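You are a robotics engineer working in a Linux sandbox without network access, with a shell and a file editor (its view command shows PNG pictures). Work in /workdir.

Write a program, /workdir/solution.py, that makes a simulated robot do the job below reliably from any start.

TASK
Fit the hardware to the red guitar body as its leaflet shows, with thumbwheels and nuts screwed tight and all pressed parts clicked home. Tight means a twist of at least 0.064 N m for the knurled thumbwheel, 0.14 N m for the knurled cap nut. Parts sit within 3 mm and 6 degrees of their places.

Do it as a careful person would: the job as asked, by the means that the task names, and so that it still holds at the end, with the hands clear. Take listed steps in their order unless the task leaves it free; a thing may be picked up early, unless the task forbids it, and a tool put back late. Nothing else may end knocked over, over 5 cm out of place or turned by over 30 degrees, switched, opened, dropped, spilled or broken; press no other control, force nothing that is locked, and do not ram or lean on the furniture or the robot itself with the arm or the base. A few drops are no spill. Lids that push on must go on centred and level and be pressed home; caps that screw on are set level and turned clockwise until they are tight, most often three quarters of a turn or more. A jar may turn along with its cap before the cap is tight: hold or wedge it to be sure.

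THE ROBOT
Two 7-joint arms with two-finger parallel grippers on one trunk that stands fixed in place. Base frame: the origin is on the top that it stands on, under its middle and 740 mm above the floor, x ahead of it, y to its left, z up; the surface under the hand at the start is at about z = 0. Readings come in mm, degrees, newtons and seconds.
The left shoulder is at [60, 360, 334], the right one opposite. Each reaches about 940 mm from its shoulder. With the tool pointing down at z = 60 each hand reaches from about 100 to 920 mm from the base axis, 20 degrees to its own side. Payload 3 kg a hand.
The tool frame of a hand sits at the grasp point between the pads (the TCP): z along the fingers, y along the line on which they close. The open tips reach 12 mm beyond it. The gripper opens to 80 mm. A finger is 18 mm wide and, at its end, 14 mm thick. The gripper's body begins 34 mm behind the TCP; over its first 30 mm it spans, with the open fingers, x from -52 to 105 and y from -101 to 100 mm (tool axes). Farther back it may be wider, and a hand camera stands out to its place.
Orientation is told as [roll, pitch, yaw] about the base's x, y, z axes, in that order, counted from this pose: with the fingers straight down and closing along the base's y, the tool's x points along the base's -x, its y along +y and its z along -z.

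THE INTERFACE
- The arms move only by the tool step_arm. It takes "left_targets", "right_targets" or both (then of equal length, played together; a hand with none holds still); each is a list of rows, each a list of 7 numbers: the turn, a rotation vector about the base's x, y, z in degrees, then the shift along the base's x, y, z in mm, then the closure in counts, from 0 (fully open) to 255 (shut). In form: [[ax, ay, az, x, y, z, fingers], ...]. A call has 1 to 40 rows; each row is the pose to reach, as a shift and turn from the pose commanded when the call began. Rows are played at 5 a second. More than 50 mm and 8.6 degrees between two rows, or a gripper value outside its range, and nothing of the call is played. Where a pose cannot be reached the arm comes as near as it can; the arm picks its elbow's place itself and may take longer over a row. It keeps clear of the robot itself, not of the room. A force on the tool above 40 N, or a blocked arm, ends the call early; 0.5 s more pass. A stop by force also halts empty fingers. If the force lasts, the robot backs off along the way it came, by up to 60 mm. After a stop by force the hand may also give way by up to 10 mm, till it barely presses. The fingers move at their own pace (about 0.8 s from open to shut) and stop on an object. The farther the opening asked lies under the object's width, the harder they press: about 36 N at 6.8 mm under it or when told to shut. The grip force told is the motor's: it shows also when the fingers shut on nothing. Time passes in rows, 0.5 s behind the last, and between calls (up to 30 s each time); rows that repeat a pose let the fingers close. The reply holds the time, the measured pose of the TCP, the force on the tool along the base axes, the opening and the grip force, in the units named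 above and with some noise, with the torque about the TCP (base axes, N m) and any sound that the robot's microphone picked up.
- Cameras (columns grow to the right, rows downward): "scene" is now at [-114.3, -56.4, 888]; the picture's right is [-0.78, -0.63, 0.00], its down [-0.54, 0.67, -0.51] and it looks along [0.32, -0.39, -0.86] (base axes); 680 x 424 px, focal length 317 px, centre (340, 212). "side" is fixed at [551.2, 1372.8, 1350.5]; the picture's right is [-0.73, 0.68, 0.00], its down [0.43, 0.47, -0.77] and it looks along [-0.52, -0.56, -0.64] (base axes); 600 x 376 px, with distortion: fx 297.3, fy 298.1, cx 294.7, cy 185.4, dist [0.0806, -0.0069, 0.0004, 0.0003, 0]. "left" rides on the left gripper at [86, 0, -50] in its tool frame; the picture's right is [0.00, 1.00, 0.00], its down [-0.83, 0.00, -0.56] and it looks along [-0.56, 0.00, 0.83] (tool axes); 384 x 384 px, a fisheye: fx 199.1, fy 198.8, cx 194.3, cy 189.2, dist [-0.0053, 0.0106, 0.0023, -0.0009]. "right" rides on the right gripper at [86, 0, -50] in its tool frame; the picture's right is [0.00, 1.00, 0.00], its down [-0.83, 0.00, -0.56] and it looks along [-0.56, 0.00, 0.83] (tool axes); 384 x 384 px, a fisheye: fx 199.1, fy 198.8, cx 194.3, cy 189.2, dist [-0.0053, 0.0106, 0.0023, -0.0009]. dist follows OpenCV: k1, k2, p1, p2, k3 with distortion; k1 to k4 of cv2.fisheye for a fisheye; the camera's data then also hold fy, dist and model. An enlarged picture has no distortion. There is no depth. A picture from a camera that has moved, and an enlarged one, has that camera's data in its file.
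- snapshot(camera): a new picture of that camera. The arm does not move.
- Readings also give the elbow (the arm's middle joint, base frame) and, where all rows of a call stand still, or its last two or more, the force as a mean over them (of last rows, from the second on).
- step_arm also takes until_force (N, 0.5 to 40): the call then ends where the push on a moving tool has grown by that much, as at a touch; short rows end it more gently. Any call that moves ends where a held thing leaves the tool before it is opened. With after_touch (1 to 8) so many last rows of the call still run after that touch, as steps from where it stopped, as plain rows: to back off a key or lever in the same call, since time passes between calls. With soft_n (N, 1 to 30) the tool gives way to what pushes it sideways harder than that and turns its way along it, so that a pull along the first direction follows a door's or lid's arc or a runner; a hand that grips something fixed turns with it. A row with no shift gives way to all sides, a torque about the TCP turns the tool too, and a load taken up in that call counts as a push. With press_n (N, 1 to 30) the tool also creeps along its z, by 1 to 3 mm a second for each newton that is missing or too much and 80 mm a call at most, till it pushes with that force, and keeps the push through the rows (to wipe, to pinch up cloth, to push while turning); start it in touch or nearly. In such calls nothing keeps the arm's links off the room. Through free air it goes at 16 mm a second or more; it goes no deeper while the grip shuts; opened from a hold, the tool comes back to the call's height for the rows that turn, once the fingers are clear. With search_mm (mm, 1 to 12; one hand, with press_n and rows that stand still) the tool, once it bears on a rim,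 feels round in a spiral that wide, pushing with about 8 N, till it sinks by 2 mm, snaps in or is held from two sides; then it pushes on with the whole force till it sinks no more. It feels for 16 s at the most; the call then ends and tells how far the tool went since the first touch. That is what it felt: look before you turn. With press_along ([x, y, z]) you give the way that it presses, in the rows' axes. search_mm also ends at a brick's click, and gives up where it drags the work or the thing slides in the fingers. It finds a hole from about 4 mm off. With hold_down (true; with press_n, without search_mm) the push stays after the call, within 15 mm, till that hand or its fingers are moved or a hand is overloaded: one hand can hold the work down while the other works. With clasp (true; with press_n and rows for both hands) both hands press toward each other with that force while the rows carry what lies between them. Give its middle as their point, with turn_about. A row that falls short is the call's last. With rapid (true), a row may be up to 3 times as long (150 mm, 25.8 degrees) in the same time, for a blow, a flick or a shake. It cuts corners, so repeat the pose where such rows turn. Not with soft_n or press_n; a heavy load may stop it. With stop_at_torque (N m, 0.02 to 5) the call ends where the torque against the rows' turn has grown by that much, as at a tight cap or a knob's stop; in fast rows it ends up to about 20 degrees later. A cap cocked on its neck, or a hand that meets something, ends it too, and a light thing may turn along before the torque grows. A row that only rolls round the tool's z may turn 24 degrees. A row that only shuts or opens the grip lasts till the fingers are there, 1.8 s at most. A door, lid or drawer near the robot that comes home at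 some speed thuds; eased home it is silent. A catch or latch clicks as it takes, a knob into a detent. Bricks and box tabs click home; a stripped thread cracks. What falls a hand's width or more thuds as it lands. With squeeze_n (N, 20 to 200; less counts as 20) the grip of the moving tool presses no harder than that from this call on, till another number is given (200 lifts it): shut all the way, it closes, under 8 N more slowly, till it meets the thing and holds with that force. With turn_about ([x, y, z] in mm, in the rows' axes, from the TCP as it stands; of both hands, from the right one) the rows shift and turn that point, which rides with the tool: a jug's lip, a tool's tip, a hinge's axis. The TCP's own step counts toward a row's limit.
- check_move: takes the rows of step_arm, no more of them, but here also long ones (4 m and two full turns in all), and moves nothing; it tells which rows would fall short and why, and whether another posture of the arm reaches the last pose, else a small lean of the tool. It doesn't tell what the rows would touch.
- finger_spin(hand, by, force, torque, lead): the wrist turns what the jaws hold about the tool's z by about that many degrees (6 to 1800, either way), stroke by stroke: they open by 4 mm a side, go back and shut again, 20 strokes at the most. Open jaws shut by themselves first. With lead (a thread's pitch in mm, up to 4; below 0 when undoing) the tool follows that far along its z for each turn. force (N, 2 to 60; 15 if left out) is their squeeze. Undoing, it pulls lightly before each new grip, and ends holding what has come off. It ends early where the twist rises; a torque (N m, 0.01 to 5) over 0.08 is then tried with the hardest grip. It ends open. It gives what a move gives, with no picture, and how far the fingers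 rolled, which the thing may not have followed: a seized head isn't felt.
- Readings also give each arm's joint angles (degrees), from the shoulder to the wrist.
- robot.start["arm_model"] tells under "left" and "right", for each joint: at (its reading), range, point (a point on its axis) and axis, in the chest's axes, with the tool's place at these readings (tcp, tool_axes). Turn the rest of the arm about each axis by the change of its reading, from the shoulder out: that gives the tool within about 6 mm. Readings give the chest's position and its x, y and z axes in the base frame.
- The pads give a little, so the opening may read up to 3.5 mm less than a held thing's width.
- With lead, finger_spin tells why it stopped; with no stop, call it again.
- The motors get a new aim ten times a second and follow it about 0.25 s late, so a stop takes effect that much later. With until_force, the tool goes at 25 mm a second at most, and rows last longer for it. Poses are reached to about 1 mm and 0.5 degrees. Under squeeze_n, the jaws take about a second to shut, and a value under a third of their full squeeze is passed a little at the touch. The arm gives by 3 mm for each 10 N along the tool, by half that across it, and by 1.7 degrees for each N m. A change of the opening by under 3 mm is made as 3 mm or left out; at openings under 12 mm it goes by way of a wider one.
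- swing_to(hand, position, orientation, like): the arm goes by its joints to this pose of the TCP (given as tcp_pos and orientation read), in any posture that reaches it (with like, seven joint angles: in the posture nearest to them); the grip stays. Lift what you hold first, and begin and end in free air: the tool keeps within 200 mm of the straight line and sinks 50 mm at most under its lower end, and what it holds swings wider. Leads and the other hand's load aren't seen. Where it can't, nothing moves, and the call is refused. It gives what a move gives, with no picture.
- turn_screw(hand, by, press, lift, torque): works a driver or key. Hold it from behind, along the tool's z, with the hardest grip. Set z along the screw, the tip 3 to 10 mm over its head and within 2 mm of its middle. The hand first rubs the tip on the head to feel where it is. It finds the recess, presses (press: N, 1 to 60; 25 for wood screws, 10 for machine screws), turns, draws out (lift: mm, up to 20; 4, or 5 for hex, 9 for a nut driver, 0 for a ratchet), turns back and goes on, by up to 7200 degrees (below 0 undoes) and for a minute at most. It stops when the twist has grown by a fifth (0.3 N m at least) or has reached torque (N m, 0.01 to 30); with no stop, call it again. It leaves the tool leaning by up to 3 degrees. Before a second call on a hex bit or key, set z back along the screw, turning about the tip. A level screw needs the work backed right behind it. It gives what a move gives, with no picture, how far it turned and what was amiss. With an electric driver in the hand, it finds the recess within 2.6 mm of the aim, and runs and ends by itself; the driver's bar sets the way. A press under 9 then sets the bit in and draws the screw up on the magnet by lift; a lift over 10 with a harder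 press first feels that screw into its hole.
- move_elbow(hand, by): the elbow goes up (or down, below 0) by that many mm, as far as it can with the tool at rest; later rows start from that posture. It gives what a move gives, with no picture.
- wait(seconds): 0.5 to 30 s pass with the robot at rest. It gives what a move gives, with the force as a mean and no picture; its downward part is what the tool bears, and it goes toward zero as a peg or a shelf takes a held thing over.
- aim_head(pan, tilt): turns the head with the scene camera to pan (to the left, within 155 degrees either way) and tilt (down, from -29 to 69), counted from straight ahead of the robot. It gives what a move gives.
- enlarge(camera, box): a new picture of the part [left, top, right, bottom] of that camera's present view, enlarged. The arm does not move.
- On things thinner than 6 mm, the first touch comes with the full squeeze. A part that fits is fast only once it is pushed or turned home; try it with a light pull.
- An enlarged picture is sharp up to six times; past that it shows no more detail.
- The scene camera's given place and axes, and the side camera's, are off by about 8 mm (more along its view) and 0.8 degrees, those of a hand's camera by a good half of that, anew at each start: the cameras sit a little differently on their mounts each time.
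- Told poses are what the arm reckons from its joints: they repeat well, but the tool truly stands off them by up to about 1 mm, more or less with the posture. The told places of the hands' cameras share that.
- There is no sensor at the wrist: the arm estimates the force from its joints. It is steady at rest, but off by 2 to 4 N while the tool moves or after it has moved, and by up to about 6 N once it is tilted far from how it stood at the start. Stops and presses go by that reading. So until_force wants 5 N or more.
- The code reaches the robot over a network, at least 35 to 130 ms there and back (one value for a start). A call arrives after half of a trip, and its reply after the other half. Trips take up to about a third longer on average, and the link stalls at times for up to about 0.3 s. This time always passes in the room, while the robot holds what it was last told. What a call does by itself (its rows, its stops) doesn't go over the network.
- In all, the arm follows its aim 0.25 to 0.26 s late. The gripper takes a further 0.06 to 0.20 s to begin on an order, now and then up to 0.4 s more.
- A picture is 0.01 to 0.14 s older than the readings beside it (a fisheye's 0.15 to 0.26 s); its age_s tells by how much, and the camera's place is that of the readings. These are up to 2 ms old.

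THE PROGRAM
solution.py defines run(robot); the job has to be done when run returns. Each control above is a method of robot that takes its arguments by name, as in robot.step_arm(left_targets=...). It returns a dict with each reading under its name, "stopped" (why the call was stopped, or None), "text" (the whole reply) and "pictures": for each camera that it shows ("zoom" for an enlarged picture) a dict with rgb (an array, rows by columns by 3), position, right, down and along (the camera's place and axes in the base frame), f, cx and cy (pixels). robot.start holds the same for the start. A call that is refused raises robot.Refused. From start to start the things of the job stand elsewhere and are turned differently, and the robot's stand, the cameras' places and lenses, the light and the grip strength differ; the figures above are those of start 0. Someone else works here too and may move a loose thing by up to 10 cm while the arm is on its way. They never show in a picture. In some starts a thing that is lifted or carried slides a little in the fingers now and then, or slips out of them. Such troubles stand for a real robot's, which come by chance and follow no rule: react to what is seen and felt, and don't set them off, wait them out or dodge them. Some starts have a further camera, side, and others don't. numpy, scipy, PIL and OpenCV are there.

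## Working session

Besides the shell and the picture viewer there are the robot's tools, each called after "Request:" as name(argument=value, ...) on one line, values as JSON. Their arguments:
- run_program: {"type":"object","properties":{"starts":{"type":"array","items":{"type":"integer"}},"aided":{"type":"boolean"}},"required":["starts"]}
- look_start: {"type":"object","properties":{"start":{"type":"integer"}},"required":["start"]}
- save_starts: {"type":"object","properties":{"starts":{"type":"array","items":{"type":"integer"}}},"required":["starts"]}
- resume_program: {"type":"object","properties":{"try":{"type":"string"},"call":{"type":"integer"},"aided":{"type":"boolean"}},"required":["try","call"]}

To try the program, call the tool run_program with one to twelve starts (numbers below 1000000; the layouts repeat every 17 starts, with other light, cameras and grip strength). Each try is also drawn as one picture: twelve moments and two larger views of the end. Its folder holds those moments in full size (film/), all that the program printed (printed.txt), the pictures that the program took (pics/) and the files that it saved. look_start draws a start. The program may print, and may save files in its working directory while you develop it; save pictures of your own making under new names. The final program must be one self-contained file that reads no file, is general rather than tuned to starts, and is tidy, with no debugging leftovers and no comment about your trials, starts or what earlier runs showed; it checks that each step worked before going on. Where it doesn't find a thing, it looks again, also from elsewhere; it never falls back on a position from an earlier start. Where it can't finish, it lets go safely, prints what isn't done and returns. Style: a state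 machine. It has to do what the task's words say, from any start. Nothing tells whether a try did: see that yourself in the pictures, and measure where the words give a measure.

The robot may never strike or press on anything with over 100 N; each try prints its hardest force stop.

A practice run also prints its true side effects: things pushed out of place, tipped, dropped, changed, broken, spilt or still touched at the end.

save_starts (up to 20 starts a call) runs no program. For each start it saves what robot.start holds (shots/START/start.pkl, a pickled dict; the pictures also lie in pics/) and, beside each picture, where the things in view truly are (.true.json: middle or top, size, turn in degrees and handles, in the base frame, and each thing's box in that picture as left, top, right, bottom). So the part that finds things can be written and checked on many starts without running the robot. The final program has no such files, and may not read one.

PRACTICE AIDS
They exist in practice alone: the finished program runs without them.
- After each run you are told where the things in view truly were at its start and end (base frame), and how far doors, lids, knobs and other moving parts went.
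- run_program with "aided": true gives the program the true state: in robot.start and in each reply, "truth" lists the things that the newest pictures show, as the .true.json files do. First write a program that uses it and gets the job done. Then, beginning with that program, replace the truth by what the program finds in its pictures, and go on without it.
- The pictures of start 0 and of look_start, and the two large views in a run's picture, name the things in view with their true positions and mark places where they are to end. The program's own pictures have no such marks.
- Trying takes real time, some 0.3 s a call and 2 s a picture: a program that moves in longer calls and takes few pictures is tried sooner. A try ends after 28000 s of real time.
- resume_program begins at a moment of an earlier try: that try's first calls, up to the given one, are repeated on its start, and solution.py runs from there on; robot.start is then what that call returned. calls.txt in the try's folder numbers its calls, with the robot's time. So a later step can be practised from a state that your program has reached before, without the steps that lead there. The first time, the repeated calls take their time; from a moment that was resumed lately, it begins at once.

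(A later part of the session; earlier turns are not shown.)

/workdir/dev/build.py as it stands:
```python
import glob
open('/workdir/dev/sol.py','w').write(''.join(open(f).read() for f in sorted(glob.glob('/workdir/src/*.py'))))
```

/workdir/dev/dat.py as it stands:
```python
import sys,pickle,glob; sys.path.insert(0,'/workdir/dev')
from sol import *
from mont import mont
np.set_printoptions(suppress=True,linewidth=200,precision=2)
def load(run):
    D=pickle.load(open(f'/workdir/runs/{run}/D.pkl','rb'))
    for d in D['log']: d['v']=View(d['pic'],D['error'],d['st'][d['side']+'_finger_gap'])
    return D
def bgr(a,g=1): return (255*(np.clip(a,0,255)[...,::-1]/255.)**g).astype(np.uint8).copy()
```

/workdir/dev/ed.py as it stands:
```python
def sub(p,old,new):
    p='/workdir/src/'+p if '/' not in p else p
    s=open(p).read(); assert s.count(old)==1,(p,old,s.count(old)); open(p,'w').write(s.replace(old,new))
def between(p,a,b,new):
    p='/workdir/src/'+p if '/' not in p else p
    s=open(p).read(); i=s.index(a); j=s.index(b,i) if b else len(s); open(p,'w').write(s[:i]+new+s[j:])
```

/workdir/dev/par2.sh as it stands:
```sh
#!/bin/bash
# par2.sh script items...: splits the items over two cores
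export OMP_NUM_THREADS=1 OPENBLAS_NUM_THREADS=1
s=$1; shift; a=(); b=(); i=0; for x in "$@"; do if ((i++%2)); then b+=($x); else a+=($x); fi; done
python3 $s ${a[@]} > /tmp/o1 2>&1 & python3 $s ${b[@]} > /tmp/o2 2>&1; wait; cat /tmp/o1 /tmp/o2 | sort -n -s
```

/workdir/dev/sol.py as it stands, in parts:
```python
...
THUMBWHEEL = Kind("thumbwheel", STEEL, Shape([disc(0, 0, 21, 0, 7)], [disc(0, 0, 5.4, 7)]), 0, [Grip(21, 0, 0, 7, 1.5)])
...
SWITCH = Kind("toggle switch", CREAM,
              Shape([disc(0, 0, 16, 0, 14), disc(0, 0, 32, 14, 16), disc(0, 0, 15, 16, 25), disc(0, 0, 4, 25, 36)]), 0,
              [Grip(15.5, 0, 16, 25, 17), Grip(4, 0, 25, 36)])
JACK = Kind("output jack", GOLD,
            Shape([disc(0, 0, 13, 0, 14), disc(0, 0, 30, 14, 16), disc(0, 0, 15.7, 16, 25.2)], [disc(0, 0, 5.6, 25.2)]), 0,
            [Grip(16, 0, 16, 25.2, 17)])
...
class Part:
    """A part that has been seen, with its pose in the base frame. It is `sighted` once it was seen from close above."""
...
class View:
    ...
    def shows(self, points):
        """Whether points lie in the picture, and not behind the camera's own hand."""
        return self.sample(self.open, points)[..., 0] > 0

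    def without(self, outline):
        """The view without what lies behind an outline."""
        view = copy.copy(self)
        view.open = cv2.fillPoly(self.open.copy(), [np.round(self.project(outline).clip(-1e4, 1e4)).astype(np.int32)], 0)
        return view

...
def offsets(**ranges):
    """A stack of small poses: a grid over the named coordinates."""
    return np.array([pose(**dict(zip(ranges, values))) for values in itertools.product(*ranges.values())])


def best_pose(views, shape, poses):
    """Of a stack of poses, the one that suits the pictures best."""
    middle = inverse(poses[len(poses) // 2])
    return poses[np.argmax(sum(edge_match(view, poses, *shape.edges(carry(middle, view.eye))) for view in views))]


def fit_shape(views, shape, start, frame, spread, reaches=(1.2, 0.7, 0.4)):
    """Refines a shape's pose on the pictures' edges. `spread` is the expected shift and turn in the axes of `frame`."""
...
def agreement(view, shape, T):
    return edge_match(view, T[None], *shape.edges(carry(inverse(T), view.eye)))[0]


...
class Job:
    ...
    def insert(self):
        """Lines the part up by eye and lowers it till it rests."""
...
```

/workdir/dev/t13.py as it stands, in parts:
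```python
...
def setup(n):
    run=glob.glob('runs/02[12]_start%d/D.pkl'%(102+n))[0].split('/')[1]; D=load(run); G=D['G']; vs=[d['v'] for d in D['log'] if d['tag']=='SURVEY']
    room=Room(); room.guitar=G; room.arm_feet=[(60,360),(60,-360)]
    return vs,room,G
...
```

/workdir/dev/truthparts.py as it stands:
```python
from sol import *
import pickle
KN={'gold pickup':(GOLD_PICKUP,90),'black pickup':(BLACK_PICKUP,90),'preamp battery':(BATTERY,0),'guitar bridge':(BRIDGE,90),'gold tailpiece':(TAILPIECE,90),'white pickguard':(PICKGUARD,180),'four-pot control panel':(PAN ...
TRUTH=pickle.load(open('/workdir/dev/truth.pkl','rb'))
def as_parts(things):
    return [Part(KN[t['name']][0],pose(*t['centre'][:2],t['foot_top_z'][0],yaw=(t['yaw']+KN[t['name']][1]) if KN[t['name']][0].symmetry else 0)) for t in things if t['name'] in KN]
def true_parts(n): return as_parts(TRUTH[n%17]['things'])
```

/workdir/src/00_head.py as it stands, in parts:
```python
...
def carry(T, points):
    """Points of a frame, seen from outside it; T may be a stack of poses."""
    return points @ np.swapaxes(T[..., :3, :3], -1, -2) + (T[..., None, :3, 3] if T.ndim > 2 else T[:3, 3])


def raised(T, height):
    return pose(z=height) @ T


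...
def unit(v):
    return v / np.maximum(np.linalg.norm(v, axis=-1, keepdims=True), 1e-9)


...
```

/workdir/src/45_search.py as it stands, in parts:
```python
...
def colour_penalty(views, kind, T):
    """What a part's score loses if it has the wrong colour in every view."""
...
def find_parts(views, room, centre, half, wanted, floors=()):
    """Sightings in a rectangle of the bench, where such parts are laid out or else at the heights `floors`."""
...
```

```bash
cd /workdir; cat > dev/t22.py <<'E'
import sys; sys.path.insert(0,'/workdir/dev')
from t13 import *
for n in map(int,sys.argv[1:]):
    vs,room,G=setup(n); raw=pickle.load(open('dev/rooms/%d.raw'%n,'rb')); K={k.name:k for k in W}; vs=[v.without(room.guitar_outline) for v in vs]; out=[]
    for name,T,s in raw['parts']:
        kind=K[name]; T=raised(T,kind.rest-T[2,3])
        worth = [view.shows(carry(T, kind.probes)).mean() * unit(view.eye - T[:3, 3])[2] for view in vs]
        views = [vs[k] for k in np.argsort(worth)[:-4:-1] if worth[k] > 0.35]; r=[]
        for z in(0,7):
            steps=np.arange(-3,3.1); U=best_pose(views,kind.shape,raised(T,z)@offsets(x=steps,y=steps)); U=fit_shape(views,kind.shape,U,U,(1.5,1.5,1,0,0,2*bool(kind.symmetry)),(1.5,1.5))
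            r.append((U[2,3]-kind.rest,np.sort([agreement(v,kind.shape,U) for v in views])[-2:].mean()))
        if r[1][1]>r[0][1]-0.03 or abs(r[0][0])>2 or kind is SWITCH: out.append('%s(%d) %.1f/%.2f %.1f/%.2f'%(name.split()[-1],len(views),*r[0],*r[1]))
    print(n,'; '.join(out))
E
dev/par2.sh dev/t22.py 1 0 2 3 4 5 6 7
```

```text
0 pickguard(3) 0.9/1.15 1.0/1.15; thumbwheel(3) 1.4/1.15 1.5/1.14; ring(3) 1.1/1.13 1.3/1.13; tailpiece(3) 2.6/1.13 2.7/1.13; ring(3) 1.2/1.12 1.2/1.12; thumbwheel(3) 1.7/1.10 1.9/1.10; jack(3) 1.7/1.00 1.8/1.00; nut(3) -0.5/0.97 -0.5/0.97; panel(2) 2.0/0.88 3.8/0.85; nut(2) -0.9/0.84 -1.0/0.84; pickup(2) -9.2/0.84 -9.4/0.83; switch(3) 1.1/0.77 1.4/0.77; knob(2) 0.1/0.76 3.2/0.77; knob(3) 0.8/0.76 0.9/0.77; bridge(3) 0.7/0.61 2.0/0.61; knob(2) -2.0/0.52 4.5/0.51
1 pickguard(3) 0.5/1.26 0.5/1.26; thumbwheel(3) -0.5/1.19 -0.5/1.19; ring(2) 0.0/1.17 0.0/1.17; ring(3) 0.4/1.15 0.5/1.15; tailpiece(3) 1.3/1.15 1.3/1.15; jack(3) 0.8/1.10 0.9/1.10; nut(3) 0.1/1.00 0.2/1.00; pickup(3) 0.3/1.06 1.9/1.06; panel(3) 0.9/0.94 1.0/0.94; knob(3) 0.1/0.92 1.4/0.89; battery(3) 0.7/0.90 1.0/0.90; knob(3) 0.2/0.89 0.2/0.89; bridge(3) 0.6/0.76 1.1/0.76; switch(3) 1.4/0.61 7.7/0.82; pickup(2) -3.3/0.62 1.6/0.55
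2 pickguard(3) 0.9/1.21 0.9/1.21; thumbwheel(3) 0.2/1.20 0.3/1.20; thumbwheel(3) 0.6/1.17 0.7/1.17; ring(2) 1.0/1.14 1.0/1.14; pickup(3) 0.1/1.04 0.5/1.04; jack(3) 0.4/1.05 0.4/1.05; switch(3) -0.4/0.96 -0.1/0.96; nut(3) -1.2/0.95 -0.8/0.96; panel(2) 0.6/0.94 0.9/0.94; battery(3) -0.9/0.90 0.1/0.90; nut(2) -0.4/0.90 -0.3/0.90; knob(2) -0.9/0.88 0.5/0.88; knob(3) 0.5/0.87 0.7/0.87; knob(3) 0.6/0.79 1.0/0.79; cap(3) -0.3/0.72 1.3/0.70
3 thumbwheel(3) 1.2/1.12 1.3/1.12; pickguard(3) 1.1/1.12 1.1/1.11; ring(3) 1.9/1.11 1.9/1.11; ring(3) 1.6/1.07 1.9/1.07; thumbwheel(3) 2.2/1.07 2.3/1.07; tailpiece(3) 3.5/1.03 3.6/1.03; pickup(3) 2.3/1.00 2.4/1.00; panel(3) 1.6/0.98 1.6/0.98; jack(3) 1.7/0.96 2.4/0.97; switch(3) 1.4/0.90 1.8/0.90; nut(2) -0.2/0.84 -0.1/0.85; nut(2) -1.0/0.79 -0.4/0.78; pickup(3) 0.2/0.82 2.6/0.85; knob(3) 1.0/0.76 1.7/0.76; battery(2) 0.9/0.74 1.2/0.75; knob(2) 2.1/0.65 10.1/0.61
4 thumbwheel(2) 1.3/1.14 1.6/1.14; ring(3) 0.3/1.14 0.3/1.14; ring(2) 0.1/1.13 0.3/1.13; pickguard(3) 0.4/1.13 0.5/1.13; thumbwheel(3) 1.1/1.13 1.2/1.12; tailpiece(3) 1.6/1.06 1.8/1.05; jack(2) 1.4/1.03 1.5/1.04; pickup(2) 1.8/1.01 2.1/1.01; panel(3) 1.6/0.92 1.7/0.92; nut(3) 0.0/0.91 0.1/0.91; nut(3) -0.5/0.90 0.6/0.90; switch(2) 1.0/0.89 1.2/0.89; knob(3) 1.1/0.86 1.9/0.87; pickup(2) -9.6/0.87 -9.1/0.87; battery(1) -9.4/0.84 -10.1/0.84; knob(3) 1.0/0.75 2.2/0.75; cap(3) -0.4/0.63 1.1/0.64; knob(2) -0.9/0.61 -0.0/0.62
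5 thumbwheel(2) 1.0/1.17 1.1/1.17; ring(2) 0.9/1.15 0.9/1.15; pickguard(3) 0.5/1.13 0.5/1.13; tailpiece(3) 1.6/1.13 1.6/1.13; thumbwheel(3) 1.5/1.10 1.6/1.10; jack(3) 1.3/1.04 1.4/1.04; nut(3) 0.1/0.96 0.1/0.96; panel(2) 2.0/0.90 2.1/0.90; switch(3) 1.5/0.86 1.5/0.86; knob(3) 0.9/0.84 1.8/0.84; pickup(2) 0.5/0.82 1.3/0.86; battery(3) 1.8/0.81 3.2/0.84; cap(3) -0.2/0.74 0.6/0.74
6 ring(3) 0.5/1.20 0.7/1.20; pickguard(3) 0.5/1.15 0.5/1.15; ring(3) -0.2/1.16 -0.2/1.16; thumbwheel(3) -1.3/1.12 1.0/1.18; thumbwheel(3) -0.0/1.07 0.5/1.09; jack(2) 1.8/1.07 1.9/1.07; panel(3) 2.5/0.91 2.7/0.90; nut(3) -0.2/0.88 -0.2/0.88; battery(3) 0.5/0.87 1.9/0.89; switch(3) 0.4/0.77 2.4/0.72; bridge(3) 1.4/0.67 3.8/0.65
7 ring(2) 0.3/1.13 0.4/1.13; thumbwheel(3) 1.5/1.12 1.6/1.12; ring(3) 0.8/1.12 0.8/1.12; pickguard(3) 0.2/1.11 0.9/1.13; thumbwheel(3) 0.7/1.11 1.5/1.12; tailpiece(2) 2.6/1.03 2.8/1.03; pickup(3) 1.9/0.98 1.9/0.98; nut(3) -0.7/0.96 -0.8/0.96; jack(3) 0.8/1.00 1.3/1.00; nut(3) 0.1/0.92 0.2/0.93; panel(3) 1.5/0.90 1.7/0.90; switch(3) 0.5/0.87 0.6/0.87; knob(3) 1.2/0.80 1.4/0.80; battery(2) 0.6/0.75 1.8/0.73; pickup(3) 3.9/0.77 4.6/0.76; knob(3) 0.9/0.71 1.2/0.71; cap(3) 0.2/0.69 1.2/0.69; bridge(2) 0.6/0.65 4.1/0.64; knob(3) -3.2/0.60 3.1/0.61
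```

```bash
cd /workdir; python3 - <<'E'
import sys; sys.path.insert(0,'/workdir/dev')
from ed import *
between('45_search.py','    steps, floor = np.arange(-3, 3.1), T[2, 3]','def find_parts(','''    steps, floor, stereo = np.arange(-3, 3.1), T[2, 3], len(views) > 1
    perches = np.array([0, THUMBWHEEL.height] if kind in (SWITCH, JACK) and stereo else [0])   # a flange can hide a wheel
    turns = steps[::2] * 30 / kind.radius if kind.symmetry else [0]
    T = best_pose(views, kind.shape, T @ offsets(x=steps, y=steps, z=perches, yaw=turns))
    T = fit_shape(views, kind.shape, T, T, (1.5, 1.5, 0.5 * stereo, 0, 0, 2 * bool(kind.symmetry)), (1.5, 1.5))
    score = np.sort([agreement(view, kind.shape, T) for view in views])[-2:].mean() - colour_penalty(views, kind, T)
    T[2, 3] = min(floor + perches, key=lambda z: abs(z - T[2, 3]))
    return Part(kind, T, score)


''')
E
python3 dev/build.py; dev/par2.sh dev/t13.py 0 1 2 3 4 5 6 7 8 9 10 11 12 13 14 15 16 > /dev/null; cat /tmp/o1 /tmp/o2 | grep -v "raised: \[\]"
```

```text
0 25 views 12s 20
   knob           +0.76* +0.76* +0.68* +0.53*
2 24 views 11s 20
   gold pickup    +0.48*
4 23 views 11s 20
6 25 views 11s 20
8 25 views 12s 20
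10 25 views 12s 20
   gold pickup    +0.74*!2.5,-0
   knob           +0.84* +0.82* +0.72* +0.59*!3.0,0
12 24 views 12s 20
   gold pickup    +0.51*
14 24 views 12s 20
16 25 views 11s 20
   knob           +0.83(354,-739) +0.82(561,-748) +0.78(564,-814) +0.53(401,-687)
1 25 views 12s 19
   raised: [('toggle switch', np.float64(7.0))]
   thumbwheel     +1.19(254,-740)
   gold pickup    +0.47*
3 24 views 11s 20
   cap nut        +0.84* +0.79*!2.7,0
   pickguard      +1.12*!3.0,1
5 25 views 11s 20
7 24 views 11s 20
   knob           +0.80* +0.71* +0.60* +0.55*
9 24 views 11s 20
11 24 views 11s 20
   black pickup   +1.06*!2.6,0
   gold pickup    +0.53*!3.1,0
   pickup ring    +1.18*!2.8,0 +1.12*!2.9,0
   knob           +0.96* +0.81*!2.9,0 +0.80* +0.77*
13 25 views 12s 20
15 24 views 12s 20
```

```bash
cd /workdir && ls && wc -l src/*.py
```

```text
dev
pics
runs
shots
solution.py
src
src_v1
start0
    74 src/00_head.py
    98 src/10_kin.py
   150 src/20_shape.py
   185 src/25_parts.py
   108 src/30_room.py
   210 src/40_view.py
   136 src/45_search.py
   288 src/50_arm.py
   272 src/60_grasp.py
   524 src/70_job.py
  2045 total
```

```bash
cd /workdir && cat src/70_job.py
```

```text
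# ---------------------------------------------------------------------------------- the job

State = Enum("State", "START FIND_GUITAR SURVEY SIGHT SEEK CHOOSE PLAN LOCATE NUDGE PICK SET_DOWN CARRY INSERT SNAP RELEASE "
                      "SCREW PRESS CHECK RECOVER FINISH DONE")


class Job:
    """The state machine. Each state is the method of its name and returns the next state.

    The right arm fits each part from a square grasp. A part that lies too awkwardly for that is a chore:
    either arm first moves it into the open.
    """

    PATIENCE = 30        # strikes that one seat may cost
    COMFORTABLE = 350    # the highest cost of a grasp with which a part is fitted

    def __init__(self, robot):
        self.room, self.seats = Room(), leaflet()
        self.arms = self.right, self.left = Arm(robot, "right", self.room), Arm(robot, "left", self.room)
        self.right.other, self.left.other = self.left, self.right
        self.arm = self.right
        self.random = np.random.default_rng(0)
        self.chores = []             # the last one is done first
        self.strikes = self.surveys = 0
        self.part = self.grasp = None
        self.held = None             # the part's pose in the tool frame, while it is in the hand
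        self.first_sight = None      # that pose as the hand's camera saw it after the grip, and how sure that was
        self.place = None            # the seat's pose as the part is turned to go in, in the guitar's frame
        self.guitar = None           # the guitar's pose as it was last seen from close above the seat
        self.inserted = False        # whether the part has been let go in its seat
        self.fast = False            # whether it has been felt to be home or tight
        self.reworks = 0             # how often it has been pressed or screwed since

    @property
    def seat(self):
        """The first seat of the leaflet that is still empty."""
        return next((seat for seat in self.seats if not seat.done), None)

    @property
    def wanted(self):
        return Counter(seat.kind for seat in self.seats if not seat.done)

    def run(self):
        state = State.START
        while state is not State.DONE:
            try:
                following = getattr(self, state.name.lower())()
            except Setback as setback:
                print(f"{state.name}{f' ({self.part.kind.name})' if self.part else ''}: {setback}")
                self.strikes += 1
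                following = State.DONE if state is State.FINISH else State.RECOVER
            state = State.FINISH if self.strikes > self.PATIENCE and following is not State.DONE else following

    # -- finding things

    def start(self):
        """Takes the left hand up and out of the way."""
        T = self.left.tool
        T[0, 3], T[2, 3] = min(T[0, 3], 400), 420
        self.left.move(T)
        self.left.park()
        self.right.rest = np.array(Arm.PARKED["right"], float)
        return State.FIND_GUITAR

    def find_guitar(self):
        for x, y, z in ((400, -300, 380), (380, -80, 420), (340, -420, 450), (400, 150, 420)):
            if self.arm.go(pose(x, y, z, pitch=24) @ FINGERS_DOWN):
                view = self.arm.look((x - 20, y, GUITAR_TOP), 450)
                rough = spot_guitar(view)
                if rough is not None:
                    self.room.guitar, _, _ = fit_guitar([view], GUITAR_CAVITIES, rough, self.arm.error)
                    self.calibrate(self.arm, [view])
                    return State.SURVEY
        raise Setback("the guitar is not in sight")

    def survey(self):
        """Looks over the whole bench for the parts that are still to be fitted, each time from other places."""
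        room, self.part = self.room, None
        self.take_up(self.right)
        self.arm.set_gap(80)
        shift = ((0, 0, 0), (-60, 80, 0), (45, 130, 0))[self.surveys % 3]
        views = [self.arm.look(point, 140) for point in self.viewpoints() + shift if self.arm.face(point, 380)]
        centre, half = carry(room.guitar, np.array([-35.0, 110, 0])), (400, 565)
        sightings = find_parts(views, room, centre, half, self.wanted)
        if self.surveys:
            sightings += find_parts(views, room, centre, half, {self.seat.kind: 2}, (0, GUITAR_TOP))
        fitted = [part for part in room.parts if part.fitted]
        room.parts = fitted + sift(sightings + [replace(part, score=0) for part in room.loose], self.wanted, fitted)
        room.clutter = find_clutter(views, room, centre, half)
        self.chores = [part for kind in reversed(self.wanted) for part in room.loose
                       if part.kind is kind and self.will_be_awkward(part)]
        self.surveys += 1
        return State.CHOOSE

    def sight(self):
        """Looks at the part from close above."""
        place = self.part.pose[:3, 3]
        self.arm.set_gap(80)
        if self.arm.face(place, 240):
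            view = self.arm.look(place, self.part.kind.radius + 50)
            if self.find_again([view], 45, [place[2]]):
                self.part.sighted = True
                return State.CHOOSE
        return State.SEEK

    def seek(self):
        """Looks from several sides round the place where the part was."""
        part, former, views = self.part, self.part.pose, []
        self.take_up(self.right)
        self.arm.set_gap(80)
        nearest = sorted(self.viewpoints(), key=lambda point: abs(np.linalg.norm(point[:2] - former[:2, 3]) - 120))
        for point in (former[:3, 3], *nearest[:4]):
            if self.arm.face(point, 380):
                views.append(self.arm.look((point + former[:3, 3]) / 2, 170))
                if len(views) > 1 and self.find_again(views, 190, {former[2, 3], part.kind.rest, 0, GUITAR_TOP}):
                    part.sighted = apart(part.pose, former) < 10
                    return State.CHOOSE
        self.room.parts.remove(part)
        self.strikes += 3
        return State.SURVEY

    # -- choosing what to do

    def choose(self):
        """Takes on the next chore, or else the part for the next seat that is easiest to get."""
        self.chores = [part for part in self.chores if part.tries <= 10]
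        self.part = self.chores[-1] if self.chores else None
        if self.part:
            return State.PLAN if self.part.sighted else State.SIGHT
        if not self.seat:
            return State.FINISH
        options = [(Approach(self.arms, self.room, part, self.random).to_fit(), part)
                   for part in self.room.loose if part.kind is self.seat.kind]
        if not options:
            print(f"The {self.seat.kind.name} has not been found.")
            self.strikes += 7
            return State.SURVEY
        self.grasp, self.part = min(options, key=lambda option: (option[0].cost, option[1].tries))
        if self.grasp.cost < self.COMFORTABLE + 20 * self.strikes:
            return State.LOCATE
        self.part.tries = min(self.part.tries, 5)
        self.chores.append(self.part)
        self.strikes += 3
        return State.CHOOSE

    def plan(self):
        """Finds a way to move an awkward part. If there is none, its nearest neighbour has to go first."""
        part = self.part
        part.tries += 1
        self.grasp = Approach(self.arms, self.room, part, self.random).to_move()
        if np.isfinite(self.grasp.cost):
            return State.LOCATE
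        gaps = {other: other.kind.body.distance(carry(inverse(other.pose) @ part.pose, part.kind.probes)).min()
                for other in self.room.loose if not other.tries and other not in self.chores}
        if min(gaps.values(), default=np.inf) < 80:
            self.chores.append(min(gaps, key=gaps.get))
        else:
            part.tries += 3
        return State.CHOOSE

    def locate(self):
        """Goes above the part and finds exactly where it lies."""
        arm, part = self.grasp.arm, self.part
        self.room.tried.append((part.pose, part.pose @ self.grasp.tool))
        self.take_up(arm)
        arm.travel(self.grasp.posture)
        arm.set_gap(self.grasp.gap)
        arm.way = way_out(self.room, part.pose @ self.grasp.tool)
        views = self.look_closer([])
        arm.glide(backed(self.room, part.pose @ self.grasp.tool, 35))
        self.look_closer(views)
        part.sighted = False
        return State.PICK if self.grasp.push is None else State.NUDGE

    # -- moving parts

    def nudge(self):
        """Pushes or drags the part out of its corner."""
        arm, part = self.arm, self.part
        stroke = pose(*part.pose[:3, :3] @ self.grasp.push)
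        if self.reach_down(3 * self.grasp.drag) > 2:
            raise Setback("the hand did not get down to it")
        start = arm.tool
        if self.grasp.drag:
            arm.move(raised(start, -5), pace=1.5, until_force=7)
            arm.play(arm.rows(arm.tool, 3) * 2 + arm.rows(stroke @ arm.tool, 3), press_n=5, press_along=[0, 0, -1])
        else:
            arm.move(stroke @ start, pace=5, until_force=12)
            arm.move(pose(*-2 * unit(stroke[:3, 3])) @ arm.tool)
        part.pose = pose(*(arm.tool - start)[:2, 3]) @ part.pose
        arm.way = way_out(self.room, arm.tool)
        arm.rise()
        return State.SIGHT

    def pick(self):
        arm, part, grasp = self.arm, self.part, self.grasp
        if self.reach_down() > 2 and not (self.chores and bite(grasp.grip, inverse(part.pose @ grasp.grip.frame) @ arm.tool) > 2.5):
            raise Setback("the hand did not get down to it")
        arm.set_gap(0)
        if not self.is_holding():
            raise Setback(f"the fingers shut to {arm.read('finger_gap')} mm")
        self.held = gripped(part, grasp.grip, arm.tool)
        self.first_sight = self.see_held(self.held)
        arm.load = carry(self.held, np.vstack([at_height(part.kind.body.outline(25)[0], z) for z in (0, part.kind.height)]))
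        arm.rise(max(HOVER, arm.tool[2, 3] + 45))
        return State.SET_DOWN if self.chores else State.CARRY

    def set_down(self):
        """Puts the part in a roomy place, from where it can be taken squarely."""
        arm, part, gap = self.arm, self.part, max(14, self.grasp.grip.width + 7)
        posture, spot = choose_spot(arm, self.right, self.room, part, self.held, gap)
        if spot is None:
            raise Setback("there is no free place for it")
        arm.travel(posture)
        self.follow_slide()
        arm.glide(raised(spot @ inverse(self.held), 9))
        arm.move(raised(spot @ inverse(self.held), -1.5), pace=1.5, until_force=8)
        self.let_go(gap)
        part.pose = spot
        self.chores = [chore for chore in self.chores if chore is not part]
        arm.rise()
        return State.CHOOSE

    def carry(self):
        """Brings the part above its seat, turned so that the hand has the most room there."""
        arm, seat = self.arm, self.seat
        places = seat.pose @ offsets(yaw=seat.kind.turns(15))
        tools = self.room.guitar @ raised(places, seat.catch) @ inverse(self.held)
        relief = Relief(self.room, (self.room.guitar @ seat.pose)[:3, 3], self.part)
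        costs = crowding(relief.clearance(raised(tools, 1), self.grasp.grip.width + 4))
        _, posture, self.place = cheapest(arm, list(zip(costs, tools, places)))
        if posture is None:
            raise Setback("the arm does not reach its seat")
        arm.travel(posture)
        self.guitar = self.room.guitar
        return State.INSERT

    # -- fitting parts

    def insert(self):
        """Lines the part up by eye and lowers it till it rests."""
        arm, seat = self.arm, self.seat
        arm.ease(raised(self.seated_tool(), seat.entry + 12), within=0.6)
        if not self.follow_slide():
            raise Setback("it has shifted in the fingers")
        self.see_guitar()
        seated = self.seated_tool()
        arm.ease(raised(seated, seat.entry + 3), pace=10)
        arm.snapped = False
        arm.move(raised(seated, max(-3, GUITAR_TOP + 12.7 - seated[2, 3])), pace=1.5, until_force=9)
        highest = seat.catch + min(2.5, (seat.entry - seat.catch) / 2)
        if self.height() > highest and self.is_holding():
            arm.press(8, rows=5, search_mm=4)
        if self.height() > highest or not self.is_holding():
            raise Setback(f"it sticks {self.height():.1f} mm above its seat")
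        return State.SNAP if seat.press and seat.kind is not RING else State.RELEASE

    def snap(self):
        """Pushes the held part home."""
        for force in (12, 20, 27):
            if not self.arm.snapped:
                self.arm.press(force)
        return State.RELEASE

    def release(self):
        seat = self.seat
        self.let_go(max(12.5, self.grasp.grip.width + (8 if seat.torque else 4)))
        self.part.pose, self.inserted, self.reworks = self.room.guitar @ self.place, True, 0
        self.fast = self.arm.snapped if seat.press else not seat.torque
        return State.CHECK if self.fast else State.SCREW if seat.torque else State.PRESS

    def screw(self):
        """Spins the wheel or nut down its thread till it is tight. One that has bound too high is first undone a turn."""
        arm, seat, grip = self.arm, self.seat, self.grasp.grip
        axis = pose(*(self.guitar @ seat.pose)[:3, 3] + (grip.tips + 13.5) * UP)
        self.reworks += 1
        if arm.tool[2, 3] > axis[2, 3] + 20:
            arm.set_gap(grip.width + 8)
            self.come_above(axis, 30, 22)
        for by in [-360] * self.fast + [810] * 5:
            wind_up = np.clip(arm.joints[6] + 45 + 70 * np.sign(by), -170, 170)
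            arm.ease(axis @ pose(yaw=heading(arm.tool @ FINGERS_DOWN) + wind_up) @ FINGERS_DOWN, pace=8, within=0.5)
            stopped = arm.call("finger_spin", hand=arm.side, by=by, force=30, torque=seat.torque * (1 if by > 0 else 2),
                               lead=0.8 * np.sign(by))
            arm.set_gap(grip.width + 8)
            self.fast = by > 0 and "twist" in (stopped or "")
            if self.fast:
                break
        return State.CHECK

    def press(self):
        """Feels for the part from above with the fingertips, and presses it home."""
        arm, seat = self.arm, self.seat
        x, y, yaw, gap = seat.press or (0, 0, 0, 0)
        self.reworks += 1
        arm.rise()
        arm.set_gap(gap)
        tool = self.come_above(self.guitar @ self.place @ pose(x, y, seat.kind.height + 12, yaw=yaw), 180 if gap else 30, 9)
        touched = arm.move(raised(tool, -4), pace=1.5, until_force=9)
        for force in (14, 22, 30) if seat.press and touched else ():
            if not arm.snapped:
                arm.press(force)
        arm.relax()
        low_enough = bool(touched) and arm.tool[2, 3] < tool[2, 3] + 2
        self.fast = arm.snapped or (low_enough and (not seat.press or self.reworks > 1))
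        return State.CHECK

    def check(self):
        """Looks whether the part sits in its place. Where eye and touch disagree, it is worked on again."""
        arm, seat, part, kind = self.arm, self.seat, self.part, self.seat.kind
        arm.rise(min(HOVER, arm.tool[2, 3] + 35))
        arm.set_gap(70)
        self.see_guitar()
        seated = self.guitar @ self.place
        view = arm.look(carry(seated, kind.height / 2 * UP), kind.radius + 10)
        shape = Assembly([(kind.shape, self.place)], [])
        T = best_pose([view], shape, self.guitar @ offsets(z=np.arange(-4, 8.1, 0.5)))
        T = fit_shape([view], shape, T, seated, (0.3, 0.3, 3, 1, 1, bool(kind.symmetry)))
        high, sure = (inverse(seated) @ T @ self.place)[2, 3], agreement(view, shape, T)
        arm.rise()
        looks_home = sure > 0.4 and high < (0.7 * seat.catch if seat.torque else 3.5)
        if self.fast and (looks_home or self.reworks > 1):
            print(f"Step {seat.step}: the {kind.name} is fitted ({high:+.1f} mm, {sure:.2f}).")
            seat.done = part.fitted = True
            self.inserted, self.strikes = False, 0
            return State.CHOOSE
        print(f"The {kind.name} is not home yet ({high:+.1f} mm, {sure:.2f}).")
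        self.strikes += 1
        if self.reworks < 3:
            return State.SCREW if seat.torque else State.PRESS
        self.inserted = False
        self.chores.append(part)
        return State.CHOOSE

    # -- getting out of trouble

    def recover(self):
        """Gets the hand clear after a setback, and goes on from what it then holds."""
        arm, part = self.arm, self.part
        if not self.right.calibrated:
            return State.START
        if self.held is not None and self.is_holding():
            arm.rise()
            return State.CARRY if self.strikes % 3 and not self.chores else State.SET_DOWN
        if self.held is not None:
            part.pose = pose(*arm.tool[:2, 3])
        self.let_go(max(self.grasp.gap if self.grasp else 0, arm.read("finger_gap")))
        arm.rise()
        if self.inserted:
            self.come_above(self.guitar @ self.place @ pose(z=part.kind.height + 12), 30, 35)
            return State.CHECK
        if not self.surveys or self.strikes % 6 == 0:
            return State.SURVEY
        return State.SEEK if part else State.CHOOSE

    def finish(self):
        """Sets down what the hand still holds, takes the hand away and tells how things stand."""
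        arm = self.arm
        undone = [seat.kind.name for seat in self.seats if not seat.done]
        print("Not done: " + ", ".join(undone) if undone else "All the hardware is fitted.")
        if self.held is not None:
            arm.move(raised(arm.tool, 10 - arm.tool[2, 3]), pace=3, until_force=8)
            self.let_go(self.grasp.gap)
        arm.rise()
        arm.park()
        return State.DONE

    # -- what the states share

    def take_up(self, arm):
        """Goes on with this arm, with the other one out of its way."""
        if arm is not self.arm:
            self.arm.park()
            self.arm = arm
        if not arm.calibrated:
            self.calibrate(arm, [])

    def calibrate(self, arm, views):
        """Finds the error of a hand's camera on the guitar; the first arm also fixes the guitar's pose."""
        guitar, known = self.room.guitar, arm.other.calibrated
        for x, y, z, yaw, pitch in ((0, 0, 220, 0, 10), (0, 30, 140, -80, 0), (0, -60, 140, 80, 0), (0, 0, 200, 150, 10),
                                    (0, 0, 200, -150, 10), (0, 60, 110, 0, 0), (-20, -60, 110, 0, 0)):
            if arm.go(guitar @ pose(x, y, z, yaw=yaw, pitch=pitch) @ FINGERS_DOWN):
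                views.append(arm.look(carry(guitar, np.array([-10.0, y, 0])), 0.8 * z))
        for yaw, distance in ((0, 200), (90, 300), (180, 220), (-90, 260), (45, 180), (-45, 340), (135, 240)):
            if len(views) < 5 and arm.face(carry(guitar, np.array([-30.0, 70, 0])), distance, [yaw]):
                views.append(arm.look(carry(guitar, np.array([-20.0, 40, 0])), 150))
        filled = [seat.pose[:3, 3] for seat in self.seats if seat.done]
        cavities = [cavity for cavity in GUITAR_CAVITIES if all(cavity.distance(point) > 0 for point in filled)]
        if len(views) < 2 or not cavities:
            raise Setback(f"the {arm.side} camera does not see enough of the guitar")
        guitar, error, share = fit_guitar(views, cavities, guitar, arm.error, known)
        if share < 0.5:
            raise Setback(f"the {arm.side} camera does not make out the guitar's cavities")
        self.room.guitar, arm.error, arm.calibrated = guitar, error, True

    def viewpoints(self):
        """Points of the bench round the guitar, row by row in a zigzag."""
        columns = (290, 150, -10, -175, -330)
        points = np.array([(x, y, -GUITAR_TOP) for row, y in enumerate((-370, -220, -60, 100, 265, 440))
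                           for x in columns[::1 if row % 2 else -1] if abs(x) > 100 or abs(y) > 150])
        points = carry(self.room.guitar, points)
        from_feet = np.linalg.norm(points[:, None, :2] - self.room.arm_feet, axis=2).min(1)
        return points[(self.room.distance(points + 100 * UP) > -15) & (from_feet > 100)]

    def find_again(self, views, half, floors):
        """Renews the part's pose from views of the square round it; False if they do not show it."""
        part = self.part
        sightings = find_parts(views, self.room, part.pose[:2, 3], half, {part.kind: self.wanted[part.kind]}, floors)
        for sighting in sift(sightings, {part.kind: 1}, [other for other in self.room.parts if other is not part]):
            part.pose = sighting.pose
            return True
        return False

    def look_closer(self, views):
        """Refines the part's pose with one more view, unless the part is hidden; returns the views that count."""
        part, kind = self.part, self.part.kind
        view = self.arm.look(carry(part.pose, kind.body.top * UP), kind.radius + 16)
        view = view if part.pose[2, 3] >= GUITAR_TOP else view.without(self.room.guitar_outline)
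        if view.shows(carry(part.pose, kind.probes)).mean() < 0.6:
            return views
        steps = np.arange(-6, 6.1, 0.8)
        poses = part.pose[None] if views else part.pose @ offsets(x=steps, y=steps, yaw=steps[::2] if kind.symmetry else [0])
        T = best_pose([view], kind.shape, poses)
        T = fit_shape(views + [view], kind.shape, T, T, (2, 2, 0.7 * len(views), 0, 0, 3 * bool(kind.symmetry)))
        if agreement(view, kind.shape, T) > 0.4 - 0.1 * len(views):
            part.pose = raised(T, part.pose[2, 3] - T[2, 3])
            return views + [view]
        if not part.sighted:
            raise Setback("it is not where it was")
        return views

    def will_be_awkward(self, part):
        """Whether a part stands on another one, or will have no square grasp when its turn comes."""
        earlier = list(itertools.takewhile(lambda seat: seat.kind is not part.kind, self.seats))
        then = copy.copy(self.room)
        then.parts = ([Part(seat.kind, then.guitar @ seat.pose) for seat in earlier]
                      + [other for other in then.loose if all(other.kind is not seat.kind for seat in earlier)])
        return (part.pose[2, 3] > part.kind.rest + 1
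                or Approach(self.arms, then, part, self.random).to_fit().cost > self.COMFORTABLE)

    def reach_down(self, above=0):
        """Lowers the hand to the chosen grasp, or to a little above it; returns by how much it falls short."""
        arm, tool = self.arm, raised(self.part.pose @ self.grasp.tool, above)
        arm.ease(backed(self.room, tool, 30), within=0.35)
        arm.move(tool, pace=10, until_force=10)
        arm.settle()
        return np.linalg.norm(arm.tool[:3, 3] - tool[:3, 3])

    def come_above(self, spot, step, height):
        """Takes the empty hand to a height above a spot, turned by the best multiple of `step`; returns its pose there."""
        self.arm.rise()
        _, posture, tool = cheapest(self.arm, [(0, T, T) for T in spot @ offsets(yaw=range(0, 360, step)) @ FINGERS_DOWN])
        if posture is None:
            raise Setback("the arm does not reach its seat")
        self.arm.travel(posture)
        self.arm.ease(raised(tool, height))
        return tool

    def is_holding(self):
        width = self.grasp.grip.width
        return max(1.2, width - 4.5) < self.arm.read("finger_gap") < width + 2.5

    def see_held(self, held, least=-np.inf):
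        """The part's pose in the hand as the camera sees it, and how sure that is. Below `least` it looks farther."""
        kind = self.part.kind
        view = self.arm.look(carry(self.arm.tool @ held, kind.height / 2 * UP), kind.radius + 6)
        for slides in (offsets(x=[0]), offsets(x=np.arange(-4, 4.1), z=np.arange(-2, 8.1), pitch=range(-15, 16, 3))):
            T = fit_shape([view], kind.shape, best_pose([view], kind.shape, view.tool @ slides @ held), view.tool,
                          (1, 0.4, 1, 0.5, 2, bool(kind.symmetry)), (2, 1.2, 0.7, 0.4))
            if agreement(view, kind.shape, T) > least:
                break
        return inverse(view.tool) @ T, agreement(view, kind.shape, T)

    def follow_slide(self):
        """Takes account of how the part has slid in the fingers; False if the camera cannot tell."""
        if not self.is_holding():
            raise Setback("it has slipped out of the fingers")
        former, former_sure = self.first_sight
        sight, sure = self.see_held(former, 0.7 * former_sure)
        if sure < 0.5 * former_sure:
            return False
        slide = sight @ inverse(former)
        if np.linalg.norm(sight[:3, 3] - former[:3, 3]) > 0.8 or lean(slide) > 1.5:
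            self.held, self.first_sight = slide @ self.held, (sight, sure)
        return True

    def see_guitar(self):
        """Finds the guitar anew round the seat, as this posture's camera sees it."""
        guitar = self.room.guitar
        view = self.arm.look((guitar @ self.place)[:3, 3], 75)
        fitted = [(part.kind.shape, inverse(guitar) @ part.pose) for part in self.room.parts
                  if part.fitted or (part is self.part and self.inserted)]
        in_hand = [] if self.held is None else [(self.part.kind.shape, inverse(guitar) @ view.tool @ self.held)]
        scene = Assembly([(Shape(GUITAR_FIXTURES.blocks[:-4], GUITAR_CAVITIES), np.eye(4)), *fitted], in_hand)
        self.guitar = fit_shape([view], scene, guitar, guitar @ self.place, (1, 1, 0.7, 0.1, 0.1, 0.2))

    def seated_tool(self):
        return self.guitar @ self.place @ inverse(self.held)

    def height(self):
        """How high the held part is above its seat."""
        return self.arm.tool[2, 3] - self.seated_tool()[2, 3]

    def let_go(self, gap):
        self.arm.relax()
        self.arm.set_gap(gap)
        self.held, self.arm.load = None, np.zeros((0, 3))


def gripped(part, grip, tool):
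    """A part's pose in the tool frame once the fingers have centred it and turned it along their pads."""
    held = inverse(tool) @ part.pose
    _, across, _, middle = (held @ grip.frame)[:3].T
    if not part.kind.symmetry:
        return pose(y=-middle[1]) @ held
    skew = np.cross(across, (0, np.sign(across[1]), 0))
    return twist((0, 0, 0, *np.degrees(np.arcsin(np.linalg.norm(skew))) * unit(skew))) @ pose(y=-middle @ across / across[1]) @ held


def run(robot):
    Job(robot).run()
```

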